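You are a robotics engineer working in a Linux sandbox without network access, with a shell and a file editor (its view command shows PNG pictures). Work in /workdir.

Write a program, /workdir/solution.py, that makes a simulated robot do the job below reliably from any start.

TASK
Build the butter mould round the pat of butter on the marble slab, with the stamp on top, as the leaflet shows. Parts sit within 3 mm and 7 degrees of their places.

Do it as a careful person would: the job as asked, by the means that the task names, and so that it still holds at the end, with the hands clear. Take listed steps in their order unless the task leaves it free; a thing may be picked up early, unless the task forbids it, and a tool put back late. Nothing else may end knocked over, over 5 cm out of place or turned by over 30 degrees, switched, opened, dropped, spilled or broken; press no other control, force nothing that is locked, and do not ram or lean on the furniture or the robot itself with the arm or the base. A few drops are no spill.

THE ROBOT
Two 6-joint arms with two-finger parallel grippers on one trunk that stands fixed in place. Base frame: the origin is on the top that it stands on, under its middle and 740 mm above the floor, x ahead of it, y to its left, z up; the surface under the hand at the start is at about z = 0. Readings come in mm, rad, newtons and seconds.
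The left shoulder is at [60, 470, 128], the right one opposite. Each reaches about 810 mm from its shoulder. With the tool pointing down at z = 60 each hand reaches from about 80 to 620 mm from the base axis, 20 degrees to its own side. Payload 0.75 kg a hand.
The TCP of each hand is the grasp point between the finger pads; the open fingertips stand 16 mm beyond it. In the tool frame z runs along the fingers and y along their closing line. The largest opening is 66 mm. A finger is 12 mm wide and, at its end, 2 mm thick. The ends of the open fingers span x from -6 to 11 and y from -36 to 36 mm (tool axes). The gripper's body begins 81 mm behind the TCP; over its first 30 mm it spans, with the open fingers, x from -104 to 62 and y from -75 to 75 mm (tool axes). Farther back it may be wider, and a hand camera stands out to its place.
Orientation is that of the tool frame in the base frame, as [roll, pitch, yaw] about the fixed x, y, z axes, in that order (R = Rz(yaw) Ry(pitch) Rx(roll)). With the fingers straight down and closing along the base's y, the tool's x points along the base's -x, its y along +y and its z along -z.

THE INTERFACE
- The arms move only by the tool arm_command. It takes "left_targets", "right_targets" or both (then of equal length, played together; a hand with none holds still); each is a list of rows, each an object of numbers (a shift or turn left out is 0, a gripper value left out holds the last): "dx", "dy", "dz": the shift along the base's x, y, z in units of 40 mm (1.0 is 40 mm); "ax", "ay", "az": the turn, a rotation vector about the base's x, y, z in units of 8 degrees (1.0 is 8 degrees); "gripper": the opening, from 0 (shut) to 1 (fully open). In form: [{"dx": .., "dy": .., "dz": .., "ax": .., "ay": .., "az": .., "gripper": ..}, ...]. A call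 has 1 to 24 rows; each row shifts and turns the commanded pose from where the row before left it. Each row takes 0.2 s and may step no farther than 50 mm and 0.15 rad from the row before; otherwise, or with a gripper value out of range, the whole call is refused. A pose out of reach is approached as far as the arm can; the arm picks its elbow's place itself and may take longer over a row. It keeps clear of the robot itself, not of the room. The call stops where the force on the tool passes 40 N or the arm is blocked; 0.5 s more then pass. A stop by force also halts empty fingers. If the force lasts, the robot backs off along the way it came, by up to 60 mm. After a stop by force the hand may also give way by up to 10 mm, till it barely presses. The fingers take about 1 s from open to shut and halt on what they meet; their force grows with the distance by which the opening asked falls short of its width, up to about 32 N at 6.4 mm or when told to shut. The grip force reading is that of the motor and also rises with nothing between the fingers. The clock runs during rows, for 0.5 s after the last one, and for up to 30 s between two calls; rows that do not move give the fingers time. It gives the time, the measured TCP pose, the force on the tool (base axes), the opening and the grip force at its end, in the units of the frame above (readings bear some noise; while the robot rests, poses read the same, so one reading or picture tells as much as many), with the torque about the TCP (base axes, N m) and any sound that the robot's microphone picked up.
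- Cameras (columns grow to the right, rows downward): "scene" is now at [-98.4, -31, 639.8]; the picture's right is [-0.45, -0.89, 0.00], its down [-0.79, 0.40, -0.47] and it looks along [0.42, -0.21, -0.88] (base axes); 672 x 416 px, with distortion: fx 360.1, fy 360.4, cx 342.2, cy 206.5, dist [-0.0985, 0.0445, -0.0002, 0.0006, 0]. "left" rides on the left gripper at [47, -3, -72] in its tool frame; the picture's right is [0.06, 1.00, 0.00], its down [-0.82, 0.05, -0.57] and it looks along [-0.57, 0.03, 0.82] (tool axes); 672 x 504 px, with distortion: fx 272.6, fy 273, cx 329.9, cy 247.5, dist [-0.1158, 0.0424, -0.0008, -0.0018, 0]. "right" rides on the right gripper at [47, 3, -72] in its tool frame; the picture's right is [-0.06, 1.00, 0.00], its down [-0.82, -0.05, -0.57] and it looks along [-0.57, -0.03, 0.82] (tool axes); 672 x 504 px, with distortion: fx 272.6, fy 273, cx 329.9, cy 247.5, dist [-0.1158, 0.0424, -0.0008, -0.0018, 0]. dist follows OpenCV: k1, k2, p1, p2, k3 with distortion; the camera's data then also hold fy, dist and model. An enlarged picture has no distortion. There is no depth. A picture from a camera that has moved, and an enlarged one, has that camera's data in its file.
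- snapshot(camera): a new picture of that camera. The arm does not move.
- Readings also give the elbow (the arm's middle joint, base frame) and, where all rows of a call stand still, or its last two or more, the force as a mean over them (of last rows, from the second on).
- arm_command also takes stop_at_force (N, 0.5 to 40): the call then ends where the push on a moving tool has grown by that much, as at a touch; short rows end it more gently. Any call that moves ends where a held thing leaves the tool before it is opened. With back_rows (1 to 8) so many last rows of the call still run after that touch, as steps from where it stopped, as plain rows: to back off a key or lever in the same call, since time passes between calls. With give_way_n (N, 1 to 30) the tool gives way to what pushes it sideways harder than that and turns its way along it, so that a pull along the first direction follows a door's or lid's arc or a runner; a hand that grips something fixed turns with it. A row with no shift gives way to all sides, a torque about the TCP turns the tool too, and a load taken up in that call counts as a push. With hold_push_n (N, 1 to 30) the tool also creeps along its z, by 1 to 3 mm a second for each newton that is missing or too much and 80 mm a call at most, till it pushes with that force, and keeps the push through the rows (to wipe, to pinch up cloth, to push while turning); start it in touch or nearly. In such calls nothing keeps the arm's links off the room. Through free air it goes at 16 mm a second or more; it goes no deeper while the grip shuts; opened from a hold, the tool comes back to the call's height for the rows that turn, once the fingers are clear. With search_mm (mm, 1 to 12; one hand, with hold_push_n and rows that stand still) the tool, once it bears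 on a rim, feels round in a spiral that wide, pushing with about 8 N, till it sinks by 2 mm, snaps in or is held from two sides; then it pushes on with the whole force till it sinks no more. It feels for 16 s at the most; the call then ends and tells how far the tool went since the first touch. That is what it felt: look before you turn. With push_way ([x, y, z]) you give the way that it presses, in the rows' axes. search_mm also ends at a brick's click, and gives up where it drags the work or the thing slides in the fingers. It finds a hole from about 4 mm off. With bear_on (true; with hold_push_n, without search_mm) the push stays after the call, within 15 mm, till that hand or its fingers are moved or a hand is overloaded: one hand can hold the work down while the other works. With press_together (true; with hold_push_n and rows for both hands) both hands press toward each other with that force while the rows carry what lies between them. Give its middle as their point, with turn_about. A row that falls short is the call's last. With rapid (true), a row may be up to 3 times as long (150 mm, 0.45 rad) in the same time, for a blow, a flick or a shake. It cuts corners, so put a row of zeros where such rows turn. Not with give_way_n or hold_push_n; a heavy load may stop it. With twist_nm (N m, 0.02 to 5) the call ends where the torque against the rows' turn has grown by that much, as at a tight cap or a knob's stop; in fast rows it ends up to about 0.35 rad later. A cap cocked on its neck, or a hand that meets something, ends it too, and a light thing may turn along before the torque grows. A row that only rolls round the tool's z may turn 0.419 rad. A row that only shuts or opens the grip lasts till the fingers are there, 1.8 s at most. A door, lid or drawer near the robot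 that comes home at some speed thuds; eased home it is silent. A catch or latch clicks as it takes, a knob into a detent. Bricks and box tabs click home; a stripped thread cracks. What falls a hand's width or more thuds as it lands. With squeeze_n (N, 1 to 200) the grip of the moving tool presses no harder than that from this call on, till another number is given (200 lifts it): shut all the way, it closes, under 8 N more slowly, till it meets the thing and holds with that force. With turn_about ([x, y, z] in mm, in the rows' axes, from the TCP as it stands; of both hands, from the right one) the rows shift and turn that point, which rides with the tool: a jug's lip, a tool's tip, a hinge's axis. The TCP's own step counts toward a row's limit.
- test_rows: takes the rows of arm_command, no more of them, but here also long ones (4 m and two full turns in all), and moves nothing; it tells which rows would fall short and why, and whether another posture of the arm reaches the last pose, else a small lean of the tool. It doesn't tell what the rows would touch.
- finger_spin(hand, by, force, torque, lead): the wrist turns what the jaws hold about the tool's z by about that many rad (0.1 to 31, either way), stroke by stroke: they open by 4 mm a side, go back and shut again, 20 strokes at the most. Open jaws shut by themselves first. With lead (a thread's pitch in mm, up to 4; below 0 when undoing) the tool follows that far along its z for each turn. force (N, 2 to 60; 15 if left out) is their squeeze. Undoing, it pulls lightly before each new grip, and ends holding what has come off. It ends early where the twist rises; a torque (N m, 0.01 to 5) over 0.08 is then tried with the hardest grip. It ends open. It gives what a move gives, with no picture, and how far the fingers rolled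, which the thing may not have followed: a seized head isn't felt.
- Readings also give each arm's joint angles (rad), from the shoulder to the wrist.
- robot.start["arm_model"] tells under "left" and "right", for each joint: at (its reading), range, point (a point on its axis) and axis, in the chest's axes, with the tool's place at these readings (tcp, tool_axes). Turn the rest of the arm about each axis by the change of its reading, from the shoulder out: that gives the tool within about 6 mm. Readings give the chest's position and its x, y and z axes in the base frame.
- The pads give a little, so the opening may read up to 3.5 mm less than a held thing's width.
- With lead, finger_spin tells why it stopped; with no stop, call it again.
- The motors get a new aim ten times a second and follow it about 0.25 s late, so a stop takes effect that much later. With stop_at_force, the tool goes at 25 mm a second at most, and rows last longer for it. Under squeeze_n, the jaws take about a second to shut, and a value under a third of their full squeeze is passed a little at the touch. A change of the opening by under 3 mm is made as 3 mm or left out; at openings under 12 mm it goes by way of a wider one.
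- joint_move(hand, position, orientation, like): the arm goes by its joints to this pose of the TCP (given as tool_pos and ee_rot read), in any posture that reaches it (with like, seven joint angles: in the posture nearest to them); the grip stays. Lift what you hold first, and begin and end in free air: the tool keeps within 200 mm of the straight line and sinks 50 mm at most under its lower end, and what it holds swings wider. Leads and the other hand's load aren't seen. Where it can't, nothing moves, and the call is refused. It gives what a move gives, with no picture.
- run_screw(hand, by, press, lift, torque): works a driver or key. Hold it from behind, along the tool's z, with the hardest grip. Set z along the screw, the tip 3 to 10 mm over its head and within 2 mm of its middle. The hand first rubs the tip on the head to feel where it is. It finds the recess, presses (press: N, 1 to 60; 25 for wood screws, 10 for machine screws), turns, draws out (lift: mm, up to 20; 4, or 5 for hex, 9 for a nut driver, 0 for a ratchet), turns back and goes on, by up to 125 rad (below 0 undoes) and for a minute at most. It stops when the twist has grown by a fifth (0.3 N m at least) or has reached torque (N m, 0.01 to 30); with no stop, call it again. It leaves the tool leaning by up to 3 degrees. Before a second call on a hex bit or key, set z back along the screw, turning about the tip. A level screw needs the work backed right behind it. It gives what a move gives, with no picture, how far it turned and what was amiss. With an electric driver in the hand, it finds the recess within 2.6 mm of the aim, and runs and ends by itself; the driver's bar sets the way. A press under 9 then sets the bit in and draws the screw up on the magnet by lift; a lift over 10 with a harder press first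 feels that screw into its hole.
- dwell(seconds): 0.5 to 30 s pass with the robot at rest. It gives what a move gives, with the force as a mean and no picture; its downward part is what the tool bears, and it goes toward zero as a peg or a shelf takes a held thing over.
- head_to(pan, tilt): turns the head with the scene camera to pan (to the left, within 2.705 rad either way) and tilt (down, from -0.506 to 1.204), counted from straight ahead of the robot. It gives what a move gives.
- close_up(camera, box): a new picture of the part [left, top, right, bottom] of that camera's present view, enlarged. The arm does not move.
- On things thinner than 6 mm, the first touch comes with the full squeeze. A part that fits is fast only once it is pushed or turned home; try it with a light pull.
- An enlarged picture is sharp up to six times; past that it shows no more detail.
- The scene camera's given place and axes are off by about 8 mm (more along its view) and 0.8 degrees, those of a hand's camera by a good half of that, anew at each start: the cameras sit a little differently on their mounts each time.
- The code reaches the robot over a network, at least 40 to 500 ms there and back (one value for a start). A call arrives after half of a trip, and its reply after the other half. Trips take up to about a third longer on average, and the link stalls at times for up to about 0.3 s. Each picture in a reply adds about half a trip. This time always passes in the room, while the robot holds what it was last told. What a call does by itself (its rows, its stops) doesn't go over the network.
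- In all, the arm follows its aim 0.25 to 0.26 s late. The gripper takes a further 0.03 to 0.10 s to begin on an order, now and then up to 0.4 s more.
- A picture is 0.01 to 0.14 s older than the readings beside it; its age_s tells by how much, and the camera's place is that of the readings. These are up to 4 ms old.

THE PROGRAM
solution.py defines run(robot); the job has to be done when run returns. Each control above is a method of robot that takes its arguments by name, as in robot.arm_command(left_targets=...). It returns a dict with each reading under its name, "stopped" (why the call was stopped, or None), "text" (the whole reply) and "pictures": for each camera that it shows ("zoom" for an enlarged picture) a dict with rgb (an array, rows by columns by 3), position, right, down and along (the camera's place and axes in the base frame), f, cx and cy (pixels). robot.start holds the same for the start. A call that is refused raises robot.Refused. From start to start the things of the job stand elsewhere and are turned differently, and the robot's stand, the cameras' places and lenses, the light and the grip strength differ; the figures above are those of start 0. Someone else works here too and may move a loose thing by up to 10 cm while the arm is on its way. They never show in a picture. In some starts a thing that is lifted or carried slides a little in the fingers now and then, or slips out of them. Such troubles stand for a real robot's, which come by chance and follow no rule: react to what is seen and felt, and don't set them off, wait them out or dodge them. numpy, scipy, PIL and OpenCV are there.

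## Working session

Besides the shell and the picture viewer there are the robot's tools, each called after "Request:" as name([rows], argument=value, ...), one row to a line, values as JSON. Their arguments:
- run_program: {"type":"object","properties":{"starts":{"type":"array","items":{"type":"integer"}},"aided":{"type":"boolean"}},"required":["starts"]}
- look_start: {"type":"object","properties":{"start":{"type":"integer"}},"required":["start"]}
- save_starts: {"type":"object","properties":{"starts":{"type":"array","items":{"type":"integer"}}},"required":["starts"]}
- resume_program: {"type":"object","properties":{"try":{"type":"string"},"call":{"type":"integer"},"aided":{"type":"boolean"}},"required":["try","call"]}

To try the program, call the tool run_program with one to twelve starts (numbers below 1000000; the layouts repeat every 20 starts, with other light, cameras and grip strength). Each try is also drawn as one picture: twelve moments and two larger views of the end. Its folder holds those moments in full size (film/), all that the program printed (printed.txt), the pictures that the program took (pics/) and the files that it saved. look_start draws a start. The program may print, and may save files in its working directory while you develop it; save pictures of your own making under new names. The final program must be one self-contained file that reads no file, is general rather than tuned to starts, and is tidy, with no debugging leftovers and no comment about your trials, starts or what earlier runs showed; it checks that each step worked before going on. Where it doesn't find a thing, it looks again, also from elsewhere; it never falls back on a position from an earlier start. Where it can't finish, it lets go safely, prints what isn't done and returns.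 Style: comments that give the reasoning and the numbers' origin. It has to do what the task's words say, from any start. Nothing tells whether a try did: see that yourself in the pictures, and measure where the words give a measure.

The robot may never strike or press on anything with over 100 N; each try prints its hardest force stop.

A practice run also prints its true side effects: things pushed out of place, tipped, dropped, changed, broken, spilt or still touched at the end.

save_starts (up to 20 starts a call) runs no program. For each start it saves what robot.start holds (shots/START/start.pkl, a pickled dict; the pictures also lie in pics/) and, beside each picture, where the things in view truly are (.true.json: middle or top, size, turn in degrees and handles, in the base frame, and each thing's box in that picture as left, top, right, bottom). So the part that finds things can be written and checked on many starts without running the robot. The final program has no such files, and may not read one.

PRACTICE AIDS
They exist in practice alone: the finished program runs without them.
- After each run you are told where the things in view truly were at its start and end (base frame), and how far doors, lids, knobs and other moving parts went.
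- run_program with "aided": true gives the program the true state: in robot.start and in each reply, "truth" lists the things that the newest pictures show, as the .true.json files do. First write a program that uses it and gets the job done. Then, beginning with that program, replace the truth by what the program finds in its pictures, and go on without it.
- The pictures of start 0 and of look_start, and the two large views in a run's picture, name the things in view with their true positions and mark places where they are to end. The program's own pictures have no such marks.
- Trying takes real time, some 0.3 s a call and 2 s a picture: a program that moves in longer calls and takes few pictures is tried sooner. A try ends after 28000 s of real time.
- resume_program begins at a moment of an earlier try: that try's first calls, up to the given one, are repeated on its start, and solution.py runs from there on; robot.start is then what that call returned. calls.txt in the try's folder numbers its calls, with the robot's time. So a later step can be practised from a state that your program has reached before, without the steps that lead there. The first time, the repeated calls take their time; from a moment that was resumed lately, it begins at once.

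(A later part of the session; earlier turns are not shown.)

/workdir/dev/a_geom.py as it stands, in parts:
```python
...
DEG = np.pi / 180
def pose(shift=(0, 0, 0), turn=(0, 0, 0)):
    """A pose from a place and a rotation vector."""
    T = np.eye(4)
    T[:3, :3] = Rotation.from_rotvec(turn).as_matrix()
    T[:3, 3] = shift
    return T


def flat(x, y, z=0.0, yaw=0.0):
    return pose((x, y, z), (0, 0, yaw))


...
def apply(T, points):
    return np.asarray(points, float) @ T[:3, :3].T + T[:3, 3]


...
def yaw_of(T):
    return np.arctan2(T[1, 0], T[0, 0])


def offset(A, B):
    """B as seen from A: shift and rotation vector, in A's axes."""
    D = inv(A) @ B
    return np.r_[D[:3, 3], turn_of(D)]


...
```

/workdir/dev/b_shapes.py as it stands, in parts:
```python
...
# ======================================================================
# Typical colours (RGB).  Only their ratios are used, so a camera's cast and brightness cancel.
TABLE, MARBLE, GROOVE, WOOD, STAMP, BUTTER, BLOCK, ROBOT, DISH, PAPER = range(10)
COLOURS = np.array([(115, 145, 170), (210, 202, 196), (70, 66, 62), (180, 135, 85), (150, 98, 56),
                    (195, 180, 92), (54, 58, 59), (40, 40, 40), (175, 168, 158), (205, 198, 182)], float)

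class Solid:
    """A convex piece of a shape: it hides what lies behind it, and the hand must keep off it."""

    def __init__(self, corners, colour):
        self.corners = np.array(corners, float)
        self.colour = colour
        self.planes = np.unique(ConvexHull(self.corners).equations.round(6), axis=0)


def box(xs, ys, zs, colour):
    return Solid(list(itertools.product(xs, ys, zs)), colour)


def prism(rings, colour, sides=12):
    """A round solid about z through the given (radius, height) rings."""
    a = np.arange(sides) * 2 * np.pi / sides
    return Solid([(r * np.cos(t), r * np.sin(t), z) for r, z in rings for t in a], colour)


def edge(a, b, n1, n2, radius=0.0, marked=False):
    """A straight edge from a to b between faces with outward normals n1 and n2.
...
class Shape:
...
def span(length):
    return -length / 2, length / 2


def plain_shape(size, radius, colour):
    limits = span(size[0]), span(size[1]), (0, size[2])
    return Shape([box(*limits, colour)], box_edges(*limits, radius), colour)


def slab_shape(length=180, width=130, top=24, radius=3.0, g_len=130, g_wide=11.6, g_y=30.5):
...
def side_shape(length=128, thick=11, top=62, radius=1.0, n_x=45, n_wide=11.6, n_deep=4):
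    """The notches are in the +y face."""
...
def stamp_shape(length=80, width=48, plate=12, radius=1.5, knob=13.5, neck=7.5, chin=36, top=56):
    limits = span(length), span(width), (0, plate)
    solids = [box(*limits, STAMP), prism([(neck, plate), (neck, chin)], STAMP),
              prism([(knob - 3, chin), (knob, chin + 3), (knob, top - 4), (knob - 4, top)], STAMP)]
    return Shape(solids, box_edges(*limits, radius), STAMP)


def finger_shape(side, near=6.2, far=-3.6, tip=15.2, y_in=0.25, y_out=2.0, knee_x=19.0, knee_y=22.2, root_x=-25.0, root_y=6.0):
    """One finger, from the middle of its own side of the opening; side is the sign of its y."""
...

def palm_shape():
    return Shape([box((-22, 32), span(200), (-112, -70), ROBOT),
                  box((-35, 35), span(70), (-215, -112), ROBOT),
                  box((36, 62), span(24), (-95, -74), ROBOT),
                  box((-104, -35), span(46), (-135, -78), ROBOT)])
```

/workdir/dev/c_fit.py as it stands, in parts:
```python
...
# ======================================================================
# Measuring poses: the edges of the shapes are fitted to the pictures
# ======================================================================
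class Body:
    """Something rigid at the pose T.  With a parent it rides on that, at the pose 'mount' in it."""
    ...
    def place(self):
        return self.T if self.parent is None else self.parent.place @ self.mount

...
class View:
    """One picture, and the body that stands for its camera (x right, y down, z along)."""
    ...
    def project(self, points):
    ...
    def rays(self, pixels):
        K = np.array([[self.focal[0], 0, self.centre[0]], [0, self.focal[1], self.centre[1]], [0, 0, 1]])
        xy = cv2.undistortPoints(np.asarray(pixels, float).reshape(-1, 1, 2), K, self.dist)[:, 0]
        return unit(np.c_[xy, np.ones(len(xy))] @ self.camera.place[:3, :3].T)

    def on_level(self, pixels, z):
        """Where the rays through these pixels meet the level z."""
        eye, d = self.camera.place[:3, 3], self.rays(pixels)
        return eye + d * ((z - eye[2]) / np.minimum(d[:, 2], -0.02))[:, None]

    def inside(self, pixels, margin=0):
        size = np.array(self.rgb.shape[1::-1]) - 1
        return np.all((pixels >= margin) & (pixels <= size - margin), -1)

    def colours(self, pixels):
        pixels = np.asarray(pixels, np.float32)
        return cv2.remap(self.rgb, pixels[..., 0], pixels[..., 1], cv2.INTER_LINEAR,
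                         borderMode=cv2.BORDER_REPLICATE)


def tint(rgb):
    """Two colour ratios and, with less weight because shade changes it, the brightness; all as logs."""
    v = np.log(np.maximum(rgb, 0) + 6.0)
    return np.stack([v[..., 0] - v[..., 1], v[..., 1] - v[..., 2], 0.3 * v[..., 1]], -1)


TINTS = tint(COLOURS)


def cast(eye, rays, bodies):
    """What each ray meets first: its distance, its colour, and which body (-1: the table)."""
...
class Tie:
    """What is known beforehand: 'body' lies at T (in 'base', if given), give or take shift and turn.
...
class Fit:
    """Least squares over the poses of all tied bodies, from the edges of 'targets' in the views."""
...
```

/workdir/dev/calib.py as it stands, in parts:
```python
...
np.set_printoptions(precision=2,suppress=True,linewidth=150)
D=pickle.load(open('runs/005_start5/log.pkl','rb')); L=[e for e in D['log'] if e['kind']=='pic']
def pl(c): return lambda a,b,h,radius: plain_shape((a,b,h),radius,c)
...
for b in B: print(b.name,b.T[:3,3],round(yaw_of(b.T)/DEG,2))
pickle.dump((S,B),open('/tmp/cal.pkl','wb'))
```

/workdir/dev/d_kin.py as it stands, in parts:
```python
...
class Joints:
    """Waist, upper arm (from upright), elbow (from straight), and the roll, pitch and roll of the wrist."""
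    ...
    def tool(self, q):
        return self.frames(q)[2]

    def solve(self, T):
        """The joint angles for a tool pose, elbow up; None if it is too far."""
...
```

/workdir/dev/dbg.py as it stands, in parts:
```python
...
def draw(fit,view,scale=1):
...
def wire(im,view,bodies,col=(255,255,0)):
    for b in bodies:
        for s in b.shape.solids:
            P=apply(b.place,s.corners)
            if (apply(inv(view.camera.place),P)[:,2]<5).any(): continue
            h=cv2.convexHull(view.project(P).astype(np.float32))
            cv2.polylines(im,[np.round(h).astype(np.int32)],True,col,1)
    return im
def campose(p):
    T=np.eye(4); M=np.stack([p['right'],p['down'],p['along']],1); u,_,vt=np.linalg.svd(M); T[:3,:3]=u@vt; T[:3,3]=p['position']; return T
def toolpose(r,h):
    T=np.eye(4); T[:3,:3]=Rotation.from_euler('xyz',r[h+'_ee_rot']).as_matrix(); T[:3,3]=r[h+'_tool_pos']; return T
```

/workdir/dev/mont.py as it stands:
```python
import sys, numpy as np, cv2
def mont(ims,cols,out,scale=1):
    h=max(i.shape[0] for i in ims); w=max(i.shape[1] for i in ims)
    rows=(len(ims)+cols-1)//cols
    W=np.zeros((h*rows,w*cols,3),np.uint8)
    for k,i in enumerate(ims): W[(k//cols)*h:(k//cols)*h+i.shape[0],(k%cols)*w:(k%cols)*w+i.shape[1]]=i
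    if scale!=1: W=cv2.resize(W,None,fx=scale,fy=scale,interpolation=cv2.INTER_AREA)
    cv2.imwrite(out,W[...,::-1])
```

```bash
cd /workdir; cat > /tmp/t.py <<'E'
import sys,pickle,time,json; sys.path.insert(0,'dev')
from dbg import *
from d_kin import *
np.set_printoptions(precision=1,suppress=True,linewidth=170)
S,B=pickle.load(open('/tmp/cal.pkl','rb'))
for k,(xa,y) in enumerate([(62.1,30.5),(62.1,30.5)]):
    eye=apply(inv(B[0].T),S[k][0][1].camera.place[:3,3]); print(eye,'depth',(65-xa)/(xa-eye[0])*(eye[2]-24))
D=pickle.load(open('runs/005_start5/log.pkl','rb')); L=[e for e in D['log'] if e['kind']=='pic']
sc=S[-1][0][0].camera
ims=[]
def robot(r):
    out=[]
    for h in('left','right'):
        hand=Body('hand',palm_shape(),toolpose(r,h)); out+=[hand]+[Body('f',finger_shape(s),parent=hand,mount=flat(0,s*33)) for s in(-1,1)]
    return out
for i in (19,29,31):
    e=L[i]; cam=sc if i==19 else Body('c',T=campose(e['pic'])); v=View(e['pic'],cam)
    ims.append(wire((255*(v.rgb/255)**0.6).astype(np.uint8),v,robot(e['r'])[3:]))
post=Body('p',Shape([prism([(45,0),(45,45)],ROBOT),box(span(50),span(50),(45,100),ROBOT),prism([(22,100),(22,600)],ROBOT)]))
t=[t for t in D['start']['truth'] if t['name']=='leaflet'][0]
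leaf=Body('l',Shape([Solid([(x,y,z) for x in(-210,210) for y,z in((-96.5,0),(96.5,0),(0,265))],PAPER)]),flat(*t['centre'][:2],0,t['yaw']*DEG))
v=View(D['start']['pictures']['scene'],sc); ims.append(wire(v.rgb.astype(np.uint8),v,[post,leaf]+robot(D['start'])))
for k in (7,8):
    v=S[k][0][0]; ims.append(wire(v.rgb.astype(np.uint8),v,[post,leaf]))
mont(ims,2,'/tmp/m0.png')
E
python3 /tmp/t.py
```

```text
[ -3.3  -3.2 237.9] depth 9.491692330056763
[ -2.7  -3.  234.8] depth 9.427264628538016
```

View /tmp/m0.png

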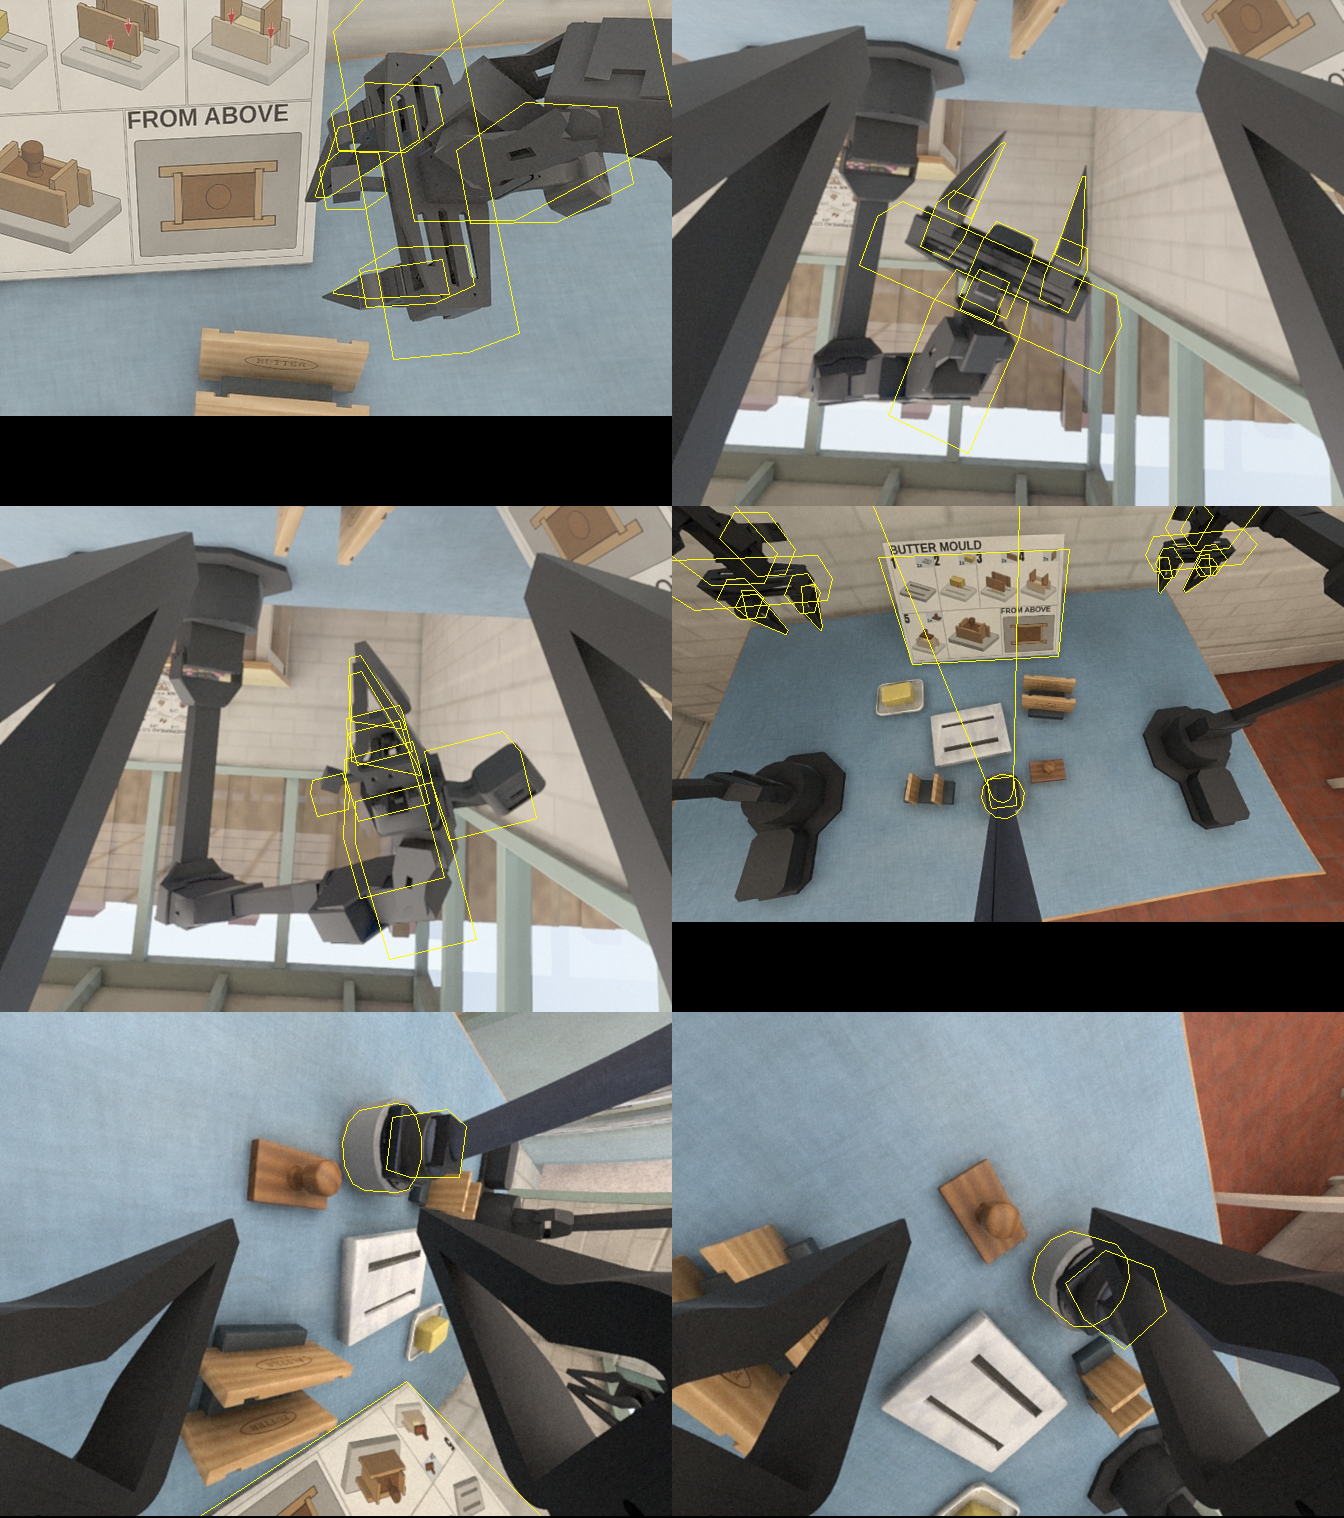

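```bash
cd /workdir; python3 - <<'E'
s=open('dev/b_shapes.py').read()
a=s.index('def palm_shape')
s=s[:a]+'''def palm_shape():
    return Shape([box((-28, 30), span(146), (-112, -72), ROBOT),
                  box((-38, 36), span(64), (-225, -112), ROBOT),
                  box((34, 62), span(22), (-92, -68), ROBOT),
                  box((-104, -52), span(46), (-125, -76), ROBOT),
                  box((-56, -28), span(30), (-128, -104), ROBOT)])


def post_shape():
    """The robot's own mast: a foot at the origin, and a pole that leans back to the head."""
    pole = [(x + dx, dy, z) for x, z in ((-4, 95), (-125, 600)) for dx in span(40) for dy in span(40)]
    return Shape([prism([(47, 0), (47, 45)], ROBOT), box(span(58), span(58), (45, 105), ROBOT), Solid(pole, ROBOT)])


def leaflet_shape():
    """A card 420 x 300 mm that leans back on its prop; its face looks along -y."""
    corners = [(x, y, z) for x in span(420) for y, z in ((-96.5, 0), (96.5, 0), (44.5, 265))]
    edges = [edge((-205, -96.5, 0), (205, -96.5, 0), (0, -0.88, 0.47), (0, -1, 0), 0, True)]
    edges += [edge((s * 210, -94, 5), (s * 210, -49.5, 88), (0, -0.88, 0.47), (s, 0, 0), 0, True) for s in (-1, 1)]
    return Shape([Solid(corners, PAPER)], edges, PAPER)


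SLAB, SIDE, STAMP_SHAPE = slab_shape(), side_shape(), stamp_shape()
END = plain_shape((8, 56.4, 66), 1.0, WOOD)
PAT = plain_shape((75.8, 44.9, 35.9), 4.0, BUTTER)
SIDE_BLOCK, END_BLOCK = plain_shape((90, 100, 20), 2.0, BLOCK), plain_shape((110, 50, 20), 2.0, BLOCK)
DISH_SHAPE = Shape([box(span(125), span(95), (0, 4), DISH)]
                   + [box((s * 57, s * 62.5), span(80), (0, 12), DISH) for s in (-1, 1)]
                   + [box(span(110), (s * 42, s * 47.5), (0, 12), DISH) for s in (-1, 1)])
PALM, POST, LEAFLET = palm_shape(), post_shape(), leaflet_shape()
FINGERS = {side: finger_shape(side) for side in (-1, 1)}
'''
open('dev/b_shapes.py','w').write(s)
s=open('dev/dbg.py').read()
s+='''
SH={'grooved marble slab':SLAB,'long mould side':SIDE,'short mould end':END,'pat of butter':PAT,'butter stamp':STAMP_SHAPE,
'long slotted block':SIDE_BLOCK,'small slotted block':END_BLOCK,'butter dish':DISH_SHAPE,'leaflet':LEAFLET}
def truthbodies(tr): return [Body(t['name'],SH[t['name']],flat(*t['centre'][:2],t['foot_top_z'][0],t['yaw']*DEG)) for t in tr if t['name'] in SH]
def robotbodies(r):
    out=[Body('post',POST)]
    for h in('left','right'):
        hand=Body('hand',PALM,toolpose(r,h)); out+=[hand]+[Body('f',FINGERS[s],parent=hand,mount=flat(0,s*r[h+'_width']/2)) for s in(-1,1)]
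    return out
'''
open('dev/dbg.py','w').write(s)
E
cat > /tmp/t.py <<'E'
import sys,pickle,time,json; sys.path.insert(0,'dev')
from dbg import *
np.set_printoptions(precision=2,suppress=True,linewidth=200,formatter={'float':lambda v:'%5.2f'%v})
ims=[]
for s in range(20):
    d=pickle.load(open(f'shots/{s}/start.pkl','rb')); B=truthbodies(json.load(open(f'shots/{s}/pics/000_scene.true.json'))['things'])
    p=d['pictures']['scene']; cam=Body('c',T=campose(p)); v=View(p,cam); R=robotbodies(d)
    tg=[b for b in B if len(b.shape.edges)]
    t=Tie(cam,cam.T,10,1); f=Fit([v],tg,B+R,[t]).solve((14,7,4,3))
    u,w=np.meshgrid(np.arange(672),np.arange(416)); px=np.c_[u.ravel(),w.ravel()]
    sel=np.all(np.abs(v.on_level(px,0)[:,:2]-[300,0])<[330,380],1)
    col=np.full(len(px),-1); col[sel]=cast(cam.T[:3,3],v.rays(px[sel]),B+R)[1]; col=col.reshape(416,672)
    T=tint(v.rgb); ref=np.median(T[col==0],0); line=f'{s:2d} {ref} |'
    for c in (MARBLE,WOOD,STAMP,BUTTER,BLOCK,PAPER):
        m=cv2.erode((col==c).astype(np.uint8),np.ones((3,3)))>0
        if m.any(): line+=f' {np.median(T[m],0)-ref}'
    print(line, offset(t.T,cam.T)[:3].round(0))
    if s in(2,8,12,18): ims.append(wire(draw(f,v),v,R+[b for b in B if b.name=='leaflet']))
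mont(ims,2,'/tmp/m0.png')
E
python3 /tmp/t.py
```

```text
 0 [-0.23 -0.13  1.53] | [ 0.18  0.11  0.11] [ 0.39  0.44 -0.08] [ 0.49  0.45 -0.18] [ 0.27  0.62  0.06] [ 0.07  0.06 -0.26] [ 0.20  0.17  0.01] [-4.00 -3.00 -16.00]
 1 [-0.23 -0.14  1.47] | [ 0.19  0.12  0.13] [ 0.40  0.44 -0.03] [ 0.51  0.47 -0.15] [ 0.28  0.63  0.08] [ 0.11  0.09 -0.24] [ 0.21  0.17  0.05] [ 3.00 -11.00 -12.00]
 2 [-0.18 -0.12  1.53] | [ 0.18  0.12  0.09] [ 0.39  0.44 -0.07] [ 0.47  0.41 -0.12] [ 0.27  0.62  0.06] [ 0.08  0.07 -0.26] [ 0.19  0.16  0.04] [-1.00  7.00 -1.00]
 3 [-0.14 -0.08  1.52] | [ 0.18  0.12  0.11] [ 0.39  0.44 -0.07] [ 0.49  0.44 -0.14] [ 0.27  0.62  0.07] [ 0.09  0.08 -0.26] [ 0.20  0.17  0.01] [-1.00  2.00 15.00]
 4 [-0.15 -0.05  1.53] | [ 0.17  0.10  0.11] [ 0.38  0.43 -0.04] [ 0.48  0.45 -0.13] [ 0.25  0.60  0.09] [ 0.08  0.08 -0.25] [ 0.20  0.17  0.00] [-1.00 -6.00 -14.00]
 5 [-0.14 -0.06  1.46] | [ 0.18  0.12  0.12] [ 0.40  0.45 -0.05] [ 0.48  0.42 -0.11] [ 0.28  0.62  0.08] [ 0.11  0.09 -0.23] [ 0.20  0.17  0.08] [ 1.00 -0.00 -3.00]
 6 [-0.16 -0.10  1.50] | [ 0.18  0.11  0.11] [ 0.39  0.44 -0.05] [ 0.46  0.41 -0.10] [ 0.26  0.62  0.09] [ 0.10  0.09 -0.23] [ 0.19  0.17  0.06] [ 3.00 -12.00  7.00]
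 7 [-0.15 -0.08  1.50] | [ 0.17  0.11  0.08] [ 0.39  0.45 -0.09] [ 0.48  0.44 -0.14] [ 0.27  0.62  0.04] [ 0.08  0.08 -0.27] [ 0.19  0.16  0.04] [-0.00 -1.00 -12.00]
 8 [-0.15 -0.12  1.56] | [ 0.17  0.11  0.07] [ 0.38  0.44 -0.09] [ 0.47  0.43 -0.14] [ 0.26  0.60  0.04] [ 0.07  0.06 -0.29] [ 0.19  0.17 -0.02] [ 3.00  2.00 -9.00]
 9 [-0.20 -0.14  1.48] | [ 0.18  0.12  0.09] [ 0.40  0.43 -0.07] [ 0.48  0.42 -0.13] [ 0.28  0.63  0.05] [ 0.08  0.07 -0.28] [ 0.20  0.17  0.03] [ 5.00  2.00 -14.00]
10 [-0.17 -0.14  1.53] | [ 0.17  0.11  0.08] [ 0.38  0.44 -0.06] [ 0.47  0.42 -0.13] [ 0.26  0.60  0.05] [ 0.08  0.07 -0.26] [ 0.19  0.17  0.02] [-2.00  1.00 -7.00]
11 [-0.15 -0.08  1.52] | [ 0.17  0.11  0.11] [ 0.39  0.43 -0.05] [ 0.48  0.44 -0.14] [ 0.27  0.62  0.05] [ 0.08  0.07 -0.27] [ 0.19  0.17  0.04] [ 4.00  3.00  8.00]
12 [-0.13 -0.07  1.53] | [ 0.17  0.11  0.10] [ 0.39  0.44 -0.07] [ 0.48  0.44 -0.16] [ 0.27  0.62  0.05] [ 0.08  0.07 -0.27] [ 0.19  0.17  0.02] [-1.00 -7.00 -4.00]
13 [-0.18 -0.09  1.50] | [ 0.18  0.12  0.10] [ 0.39  0.44 -0.07] [ 0.49  0.44 -0.15] [ 0.27  0.61  0.05] [ 0.08  0.07 -0.27] [ 0.20  0.17  0.02] [ 1.00 -6.00 12.00]
14 [-0.19 -0.14  1.49] | [ 0.18  0.12  0.10] [ 0.40  0.44 -0.04] [ 0.49  0.44 -0.13] [ 0.27  0.61  0.06] [ 0.08  0.06 -0.26] [ 0.20  0.17  0.04] [ 1.00 -2.00  5.00]
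15 [-0.24 -0.12  1.54] | [ 0.18  0.12  0.10] [ 0.38  0.43 -0.07] [ 0.47  0.43 -0.13] [ 0.26  0.61  0.04] [ 0.08  0.08 -0.28] [ 0.19  0.17  0.01] [ 4.00  1.00 -9.00]
16 [-0.21 -0.14  1.51] | [ 0.18  0.12  0.08] [ 0.39  0.44 -0.07] [ 0.49  0.44 -0.15] [ 0.27  0.61  0.05] [ 0.08  0.07 -0.27] [ 0.20  0.17  0.03] [-4.00 -0.00 14.00]
17 [-0.17 -0.11  1.51] | [ 0.17  0.12  0.10] [ 0.39  0.45 -0.07] [ 0.47  0.42 -0.12] [ 0.26  0.62  0.06] [ 0.08  0.08 -0.27] [ 0.20  0.18  0.02] [-10.00  2.00 -18.00]
18 [-0.21 -0.12  1.50] | [ 0.18  0.12  0.12] [ 0.38  0.43 -0.05] [ 0.50  0.46 -0.15] [ 0.27  0.61  0.09] [ 0.11  0.08 -0.27] [-11.00  7.00  4.00]
19 [-0.20 -0.11  1.52] | [ 0.18  0.11  0.11] [ 0.38  0.42 -0.03] [ 0.48  0.42 -0.13] [ 0.26  0.60  0.08] [ 0.08  0.08 -0.26] [ 0.20  0.17  0.03] [-6.00 -3.00 -1.00]
```

View /tmp/m0.png

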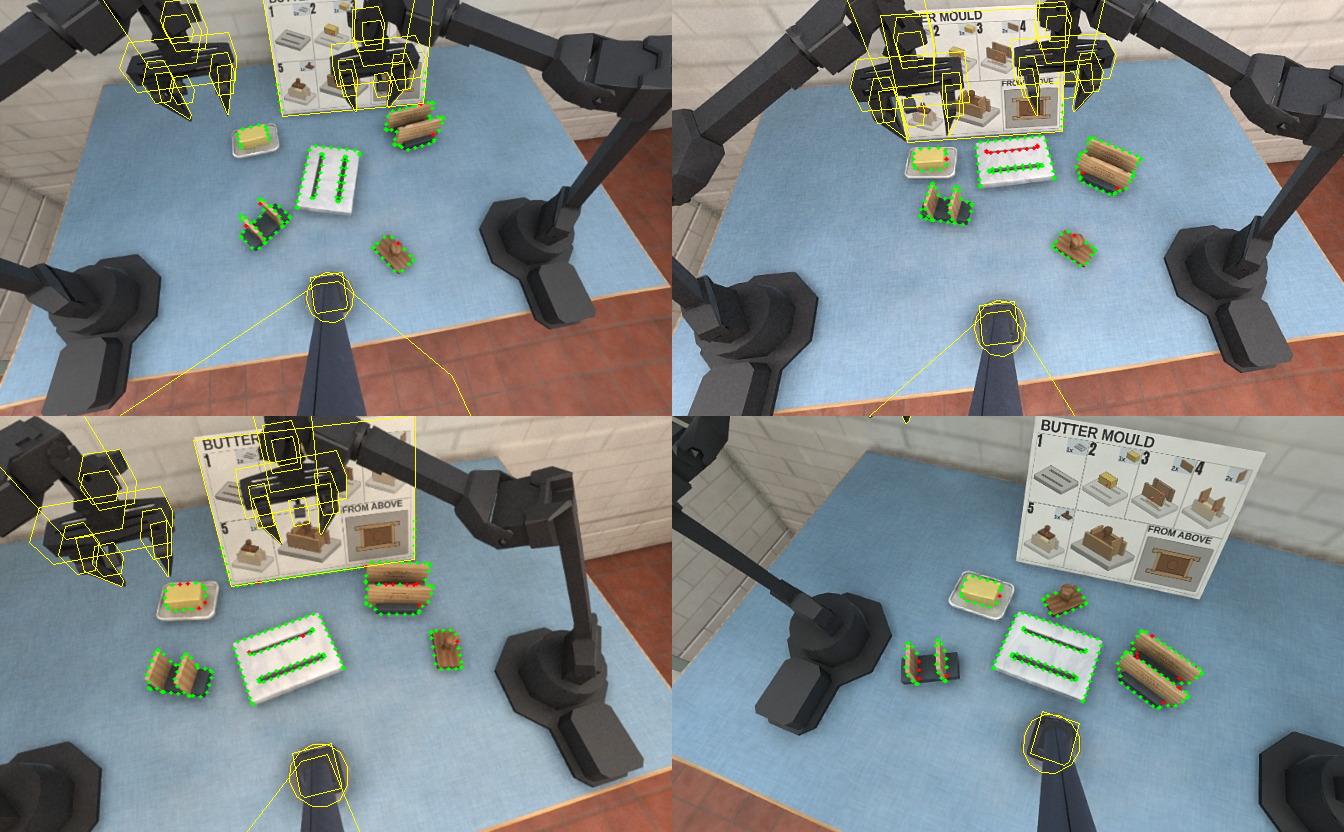

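```bash
cd /workdir; cat > /tmp/t.py <<'E'
import sys,pickle,time,json; sys.path.insert(0,'dev')
from dbg import *
from d_kin import *
from scipy.optimize import least_squares
np.set_printoptions(precision=1,suppress=True,linewidth=170)
S,B=pickle.load(open('/tmp/cal.pkl','rb'))
D=pickle.load(open('runs/005_start5/log.pkl','rb'))
for h,idx in(('right',range(9)),('left',range(9,13))):
    J=Joints(D['start']['arm_model'][h],np.array(D['start']['chest position']))
    dat=[(J.solve(S[k][2][0].T),S[k][2][0].body.T) for k in idx]
    def res(p,raw=False):
        o=np.array([offset(flat(*p[6:9])@J.tool(q+p[:6]+np.r_[0,0,0,p[15]*np.sin(q[4])*np.sin(q[5]),p[15]*np.cos(q[5]),0])@pose(p[9:12],p[12:15]),T) for q,T in dat])
        if raw: return o*[1,1,1,57,57,57]
        return np.r_[(o/[1,1,1,.005,.005,.005]).ravel(),p[:6]/.04,p[6:9]/5,p[9:12]/3,p[12:15]/.007,p[15]/.01]
    r=least_squares(res,np.zeros(16)); print(h,r.x[:6]*57.3,r.x[6:12],r.x[12:]*57.3); print(np.c_[res(r.x,True),res(r.x*0,True),np.array([d[0] for d in dat])*57.3])
E
python3 /tmp/t.py
```

```text
right [-0.6  0.2  0.4  1.1 -2.8 -2.1] [-9.1  1.4  0.7  1.2  1.4 -0.1] [-0.2 -0.1 -0.1  0.1]
[[  0.    0.3  -0.5   0.1  -0.1  -0.1   5.2  12.1   3.2  -2.7   0.4  -2.   70.6  67.5   2.8  19.3 116.9  74.6]
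 [ -0.3   0.3   0.3   0.1  -0.   -0.1   4.7  12.2   4.   -2.7   0.3  -2.   70.6  67.1   4.1  19.2 116.6  73.2]
 [  0.1  -0.8   0.9  -0.   -0.   -0.1   8.8   4.5   2.7  -2.4   0.8  -0.7  76.7  17.7  93.2   7.6  36.8 105.6]
 [  0.1   0.   -0.3  -0.2   0.2   0.    8.   -2.6   1.1  -1.    2.6  -0.9  50.1   2.7 101.4   9.8  60.8 147.7]
 [  0.4  -0.3  -0.   -0.1  -0.1   0.1   5.7   8.6   3.9  -3.   -0.2  -1.3  49.6  20.2  79.9  16.3  90.   60.1]
 [  0.6   0.4  -0.1   0.1  -0.1  -0.   -4.9   3.9   5.7  -0.1  -3.   -1.9  37.3  32.   67.6  23.5 112.5 -26.9]
 [  0.2   0.4  -0.6  -0.1  -0.3  -0.1  -0.8   5.1   3.4  -1.6  -2.9  -1.3  28.    7.8 100.7  37.7  84.7   2.5]
 [ -0.6   0.1  -0.5  -0.1   0.    0.   -2.2   5.2   3.7  -1.3  -2.7  -0.7  53.7 -15.5 133.6  54.4  59.5   6.1]
 [ -0.4  -0.1   0.8   0.1   0.5   0.2  -6.3  10.3   5.   -1.5  -1.9  -1.2  71.9  14.8  91.2  22.1  90.4   4.6]]
left [ 0.4  0.4 -0.  -1.8  0.4  2.4] [ 1.4  1.   1.1 -0.3 -3.  -1.9] [-0.3 -0.1  0.1  0. ]
[[ -0.1  -0.6  -0.3  -0.1  -0.4  -0.2   0.8  -5.3  -1.6   1.    0.7   1.3 -45.1   2.6 103.9  -0.1  73.  -15.3]
 [  0.3   0.   -0.5  -0.3  -0.5  -0.   -2.2  -2.6  -2.9   0.3  -1.9   1.  -22.9  -4.1 116.2 -21.7  61.9  76.2]
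 [  0.1   0.4   0.    0.1   0.3   0.2   2.4  -4.4  -1.8   1.1   1.2   1.3 -97.2 -22.3 124.6   2.3  58.1  -8. ]
 [ -0.2  -0.2   0.6   0.1   0.5   0.1  -1.   -6.8  -0.1   1.6  -0.5   2.  -99.3   7.3  95.5   6.8  84.2  49.1]]
```

```bash
cd /workdir; cat > /tmp/t.py <<'E'
import sys,pickle,time,json; sys.path.insert(0,'dev')
from dbg import *
from d_kin import *
np.set_printoptions(precision=2,suppress=True,linewidth=170)
for run in ('006_start1','006_start9'):
    D=pickle.load(open(f'runs/{run}/log.pkl','rb')); L=[e for e in D['log'] if e['kind']=='move' and e['h']=='right'][2:]
    h='right'; J=Joints(D['start']['arm_model'][h],np.array(D['start']['chest position']))
    E=[];Tq=[]
    for e in L:
        C=np.eye(4); C[:3,3],C[:3,:3]=e['cmd']; T=toolpose(e['r'],h); q=J.solve(T)
        Jm=np.stack([np.kron(np.eye(2),T[:3,:3])@offset(T,J.tool(q+1e-5*v))/1e-5 for v in np.eye(6)],1); Jm[:3]/=1000
        E.append(J.solve(C)-q); Tq.append(Jm.T@np.r_[e['r']['right_force'],e['r']['right_wrist_torque']])
    E=np.array(E);Tq=np.array(Tq)
    k=np.array([np.polyfit(E[:,j],Tq[:,j],1) for j in range(6)])
    print('k',k[:,0],'zero at mrad',-k[:,1]/k[:,0]*1000,'corr',np.array([np.corrcoef(E[:,j],Tq[:,j])[0,1] for j in range(6)])); print('range',Tq.min(0),Tq.max(0))
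    print('compliance mm/N',np.diag(Jm[:3]@np.diag(1/np.abs(k[:,0]))@Jm[:3].T)*1000)
    print(D['start']['right_joint angles'],D['start']['right_ee_rot'],D['start']['right_force'])
E
python3 /tmp/t.py
```

```text
k [ -11.53  -57.7  -127.26   -5.93  -43.47   -1.86] zero at mrad [ 11.42  -3.15  -0.74 -13.12 -10.07   8.15] corr [-0.1  -0.85 -0.68 -0.19 -0.48 -0.25]
range [-0.26 -0.86 -1.5  -0.17 -1.17 -0.05] [0.41 1.15 1.4  0.24 0.87 0.04]
compliance mm/N [19.25  4.68  3.84]
[0.864, 0.042, 0.0, 1.307, 0.002, 1.806, 0.859] [-3.133, -0.009, -3.136] [0.2, -0.4, -0.3]
k [ 11.38 -25.11 -47.98  -1.82 -73.21  -2.25] zero at mrad [  4.25 -24.36  35.45 -11.29 -53.29   1.38] corr [ 0.08 -0.44 -0.25 -0.04 -0.45 -0.33]
range [-0.51 -0.95 -1.5  -0.2  -1.27 -0.07] [0.63 1.15 1.77 0.24 1.07 0.05]
compliance mm/N [32.99 11.85 11.4 ]
[0.909, 0.316, 0.0, 1.047, 0.002, 1.792, 0.906] [-3.131, -0.009, -3.138] [0.8, -0.3, -0.4]
```

```bash
cd /workdir; python3 - <<'E'
s=open('dev/b_shapes.py').read()
a=s.index('# Typical colours'); b=s.index('class Solid')
s=s[:a]+'''# Each material's tint (see tint()) less the table's, so that a camera's cast and brightness cancel.
TABLE, MARBLE, GROOVE, WOOD, STAMP, BUTTER, BLOCK, ROBOT, DISH, PAPER = range(10)
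TINTS = np.array([(0, 0, 0), (0.18, 0.115, 0.10), (0.19, 0.13, -0.22), (0.39, 0.44, -0.05), (0.48, 0.44, -0.14),
                  (0.27, 0.61, 0.06), (0.08, 0.075, -0.26), (0.15, 0.10, -0.36), (0.19, 0.15, 0.03),
                  (0.20, 0.17, 0.03)])


'''+s[b:]
s=s.replace('((-4, 95), (-125, 600)) for dx in span(40) for dy in span(40)','((-4, 95), (-140, 560)) for dx in span(36) for dy in span(36)')
open('dev/b_shapes.py','w').write(s)
s=open('dev/c_fit.py').read()
s=s.replace('TINTS = tint(COLOURS)\n\n\n','')
open('dev/c_fit.py','w').write(s)
E
cat > dev/e_find.py <<'E'
from d_kin import *
# ======================================================================
# Finding things in a whole picture
# ======================================================================
BLUE, PALE, DARK, BROWN, YELLOW = range(5)
FAMILY = np.array([BLUE, PALE, DARK, BROWN, BROWN, YELLOW, DARK, DARK, PALE, PALE])     # of each material
WORK_AREA = np.array([(-120, -480), (640, 480)])        # x and y, from and to: all that the arms reach


def colour_families(view):
    """One mask for each family of colours.  The table is the bluest large area and gives the reference."""
    tints = tint(cv2.GaussianBlur(view.rgb, (0, 0), 0.6))
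    warmth = tints[..., 0] + tints[..., 1]
    tints = tints - np.median(tints[warmth < np.percentile(warmth, 30)], 0)
    shades = np.vstack([TINTS, (0.0, 0.0, -0.13), (0.46, 0.55, -0.25)])       # and table and wood in shadow
    family = np.r_[FAMILY, BLUE, BROWN][np.linalg.norm(tints[:, :, None] - shades, axis=3).argmin(2)]
    return [(family == k).astype(np.float32) for k in range(5)]


def pattern(view, pieces, T):
    """The picture that a group of (shape, pose) pieces at T would make: its corner, and its families."""
    eye = view.camera.place[:3, 3]
    order = sorted(pieces[1:], key=lambda p: -np.linalg.norm(apply(T @ p[1], p[0].middle) - eye))
    hulls = [(view.project(apply(T @ at, s.corners)), FAMILY[s.colour])
             for shape, at in pieces[:1] + order for s in shape.solids]
    everything = np.vstack([h for h, _ in hulls])
    corner = np.floor(everything.min(0)).astype(int) - 5
    canvas = np.full((np.ceil(everything.max(0)).astype(int) + 6 - corner)[::-1], 255, np.uint8)
    for points, family in hulls:
        hull = cv2.convexHull(np.round((points - corner - 0.5) * 16).astype(np.int32))
        cv2.fillConvexPoly(canvas, hull, int(family), cv2.LINE_8, 4)
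    return corner, canvas


def match_around(view, masks, pieces, family, spot, yaws, radius):
    """The best (score, pose) for each yaw within radius px of a spot on the table; 1 is a perfect match.

    Matching colours count for a pose, and the main family running on beyond the outline against it.
    """
    pad, out = 400, []
    centre = view.project([*spot, 0])
    for yaw in yaws:
        corner, canvas = pattern(view, pieces, flat(*spot, 0, yaw))
        ring = (cv2.dilate(np.uint8(canvas != 255), np.ones((7, 7))) > 0) & (canvas == 255)
        (x, y), (h, w) = corner + pad - radius, canvas.shape
        if min(x, y) < 0 or y + h + 2 * radius > masks[0].shape[0] or x + w + 2 * radius > masks[0].shape[1]:
            continue
        families, score = [k for k in np.unique(canvas) if k != 255], 0
        for k in families:
            weight = (canvas == k) / np.sum(canvas == k)
            weight = weight * (1 if len(families) == 1 else 0.7 if k == family else 0.3 / (len(families) - 1))
            if k == family and BLUE not in families:
                weight = weight - 0.6 * ring / ring.sum()
            score = score + cv2.matchTemplate(masks[k][y:y + h + 2 * radius, x:x + w + 2 * radius],
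                                              weight.astype(np.float32), cv2.TM_CCORR)
        _, best, _, at = cv2.minMaxLoc(score)
        out.append((best, flat(*view.on_level([centre + np.array(at) - radius], 0)[0], yaw)))
    return out


def candidates(view, masks, pieces, family, yaws, keep=4):
    """The likeliest poses on the table of a group of pieces, best first, as (score, pose)."""
    area = min(np.sum(pattern(view, pieces, flat(300, 0, 0, yaw))[1] == family) for yaw in (0, np.pi / 2))
    # Seeds: a grid of spots round which there is enough of the right colour.
    window = int(1.5 * np.sqrt(area)) + 24
    amount = cv2.boxFilter(masks[family], -1, (window, window), normalize=False)
    spots = np.array(list(itertools.product(*(np.arange(a, b, 70) for a, b in WORK_AREA.T))), float)
    height = np.mean([apply(at, shape.middle)[2] for shape, at in pieces])
    px = view.project(np.c_[spots, np.full(len(spots), height)])
    padded = [np.pad(m, 400) for m in masks]
    found = []
    for spot, p in zip(spots, px):
        if view.inside(p) and amount[int(p[1]), int(p[0])] > 0.25 * area:
            radius = int(42 * view.focal[0] / np.linalg.norm(np.r_[spot, 0] - view.camera.place[:3, 3]))
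            found += sorted(match_around(view, padded, pieces, family, spot, yaws, radius), key=lambda c: -c[0])[:2]
    best = []
    for _, T in sorted(found, key=lambda c: -c[0]):
        if len(best) < keep and all(np.linalg.norm(offset(T, other) * (1, 1, 1, 0, 0, 60)) > 30 for _, other in best):
            finer = yaw_of(T) + np.arange(-8, 9, 2) * DEG
            best.append(max(match_around(view, padded, pieces, family, T[:2, 3], finer, 8) or [(0, T)],
                            key=lambda c: c[0]))
    return sorted(best, key=lambda c: -c[0])


HALF_TURN = np.arange(0, 180, 10) * DEG
# The leaflet is known by the foot of its card, with table before and beside it.
LEAFLET_FOOT = Shape([box(span(450), (-112, -60), (0, 0.1), TABLE),
                      Solid([(x, y, z + dz) for x in span(420) for y, z in ((-96.5, 0), (-80.5, 30)) for dz in (0, 0.1)],
                            PAPER)])
E
cat > /tmp/t.py <<'E'
import sys,pickle,time,json; sys.path.insert(0,'dev')
from dbg import *
from e_find import *
I=np.eye(4)
G={'grooved marble slab':([(SLAB,I)],PALE),'pat of butter':([(PAT,flat(0,0,4))],YELLOW),'butter stamp':([(STAMP_SHAPE,I)],BROWN),
'long slotted block':([(SIDE_BLOCK,I),(SIDE,flat(0,28,8)),(SIDE,flat(0,-28,8))],BROWN),
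'small slotted block':([(END_BLOCK,I),(END,flat(27,0,8)),(END,flat(-27,0,8))],BROWN),'leaflet':([(LEAFLET_FOOT,flat(0,96))],PALE)}
for s in range(0,20):
    d=pickle.load(open(f'shots/{s}/start.pkl','rb')); B=truthbodies(json.load(open(f'shots/{s}/pics/000_scene.true.json'))['things'])
    p=d['pictures']['scene']; cam=Body('c',T=campose(p)); v=View(p,cam)
    t0=time.time(); M=colour_families(v); line=f'{s:2d}'
    for b in B:
        if b.name in G:
            c=candidates(v,M,*G[b.name],HALF_TURN if b.name!='leaflet' else np.arange(-120,-59,6)*DEG)
            line+=' | '+b.name.split()[-1][:3]
            for sc,T in c[:3]:
                if b.name=='leaflet': T=T@flat(0,96)
                o=offset(b.T,T); ok=np.linalg.norm(o[:2])<35 and abs(np.sin(o[5]))<0.15
                line+=f' {int(sc*100)}'+('*' if ok else '')
    print(line,'%.1fs'%(time.time()-t0))
E
python3 /tmp/t.py
```

```text
 0 | sla 77* 53* 43 | but 77 74 63 | sta 80 79* 67 | blo 72* 67 65 | blo 84* 69* 56* | lea 96* 90 88 8.1s
 1 | sla 73* 45 45 | but 80* 50 48 | sta 79 79* 74 | blo 77* 65 60 | lea 96* 91* 88 | blo 79* 43 41 8.4s
 2 | sla 82* 43 42 | but 80 67* 66* | sta 83* 69 68 | blo 87* 82* 69 | blo 73* 66 64 | lea 85* 83* 75 8.2s
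 3 | sla 73* 60* 47 | but 86* 67* 58* | sta 89* 73 64 | blo 87* 47 41 | lea 89* 88* 84 | blo 84* 67 59 8.2s
 4 | sla 80* 48 48 | but 82* 78 50 | sta 82* 80 77 | blo 81* 71* 63* | lea 97* 94* 92 | blo 76* 65 64 8.4s
 5 | sla 77* 53* 39 | but 80* 70 54 | sta 85 84* 75 | blo 82* 67* 41 | lea 97* 95* 94* | blo 76* 64 64 7.3s
 6 | sla 80* 55* 41 | but 81* 58* 56 | sta 84* 83* 81 | lea 91* 84* 83 | blo 86* 63* 56* | blo 78* 67 64 7.7s
 7 | sla 72* 45 44 | but 78* 77 52 | sta 82* 70 67 | blo 77* 68 66 | blo 86* 73 54* | lea 78* 72* 69 5.4s
 8 | sla 70* 55* 53* | but 76 54 54* | sta 82* 81 70 | blo 73* 69 67 | blo 85* 62 49 | lea 95* 92* 82 8.0s
 9 | sla 78* 60* 40 | but 76 75 59 | sta 78* 74 65 | blo 77* 66 64 | blo 84* 46 45 | lea 90* 87 84 6.8s
10 | sla 77* 66* 53* | but 82 72* 54 | sta 83* 83* 80 | blo 87* 68* 65* | blo 75* 68 67 | lea 90* 88* 87* 7.0s
11 | sla 83* 68* 52 | but 79* 65 58 | sta 87* 73 57 | blo 72* 66 60 | blo 84* 63* 46 | lea 97* 92* 85 8.2s
12 | sla 77* 58* 40 | but 79 45 39* | sta 83* 81* 81 | lea 90* 84* 83* | blo 79* 68 66 | blo 87* 45 43 8.8s
13 | sla 78* 51* 43 | but 83* 33 | sta 90* 75 69 | blo 91* 68* 67* | lea 86* 86 85* | blo 82* 67 67 7.8s
14 | sla 78* 59* 54* | but 82 55 53 | sta 84* 79 75 | blo 76* 64 64 | blo 84* 68 68* | lea 98* 93* 88 7.9s
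15 | sla 74* 52* 40 | but 77* 73* 51 | sta 82 81* 75 | blo 75* 66 57 | blo 81* 54 43 | lea 98* 94* 82 8.1s
16 | sla 76* 44 43 | but 79 55 51 | sta 87* 65 63 | blo 90* 53* 41 | blo 78* 69 67 | lea 76* 75 73* 5.7s
17 | sla 71* 54* 53* | but 75 63* 63 | sta 80 76* 68 | blo 82* 61* 44 | blo 74* 64 64 | lea 91* 87* 84 8.9s
18 | sla 78* 48 39 | but 82* 77 53* | sta 85* 79 75 | blo 86* 41 33 5.2s
19 | sla 79* 46 45 | but 79* 62 61 | sta 85 83* 76 | blo 80* 42 40 | blo 74* 63 59 | lea 98* 94* 88 6.6s
```

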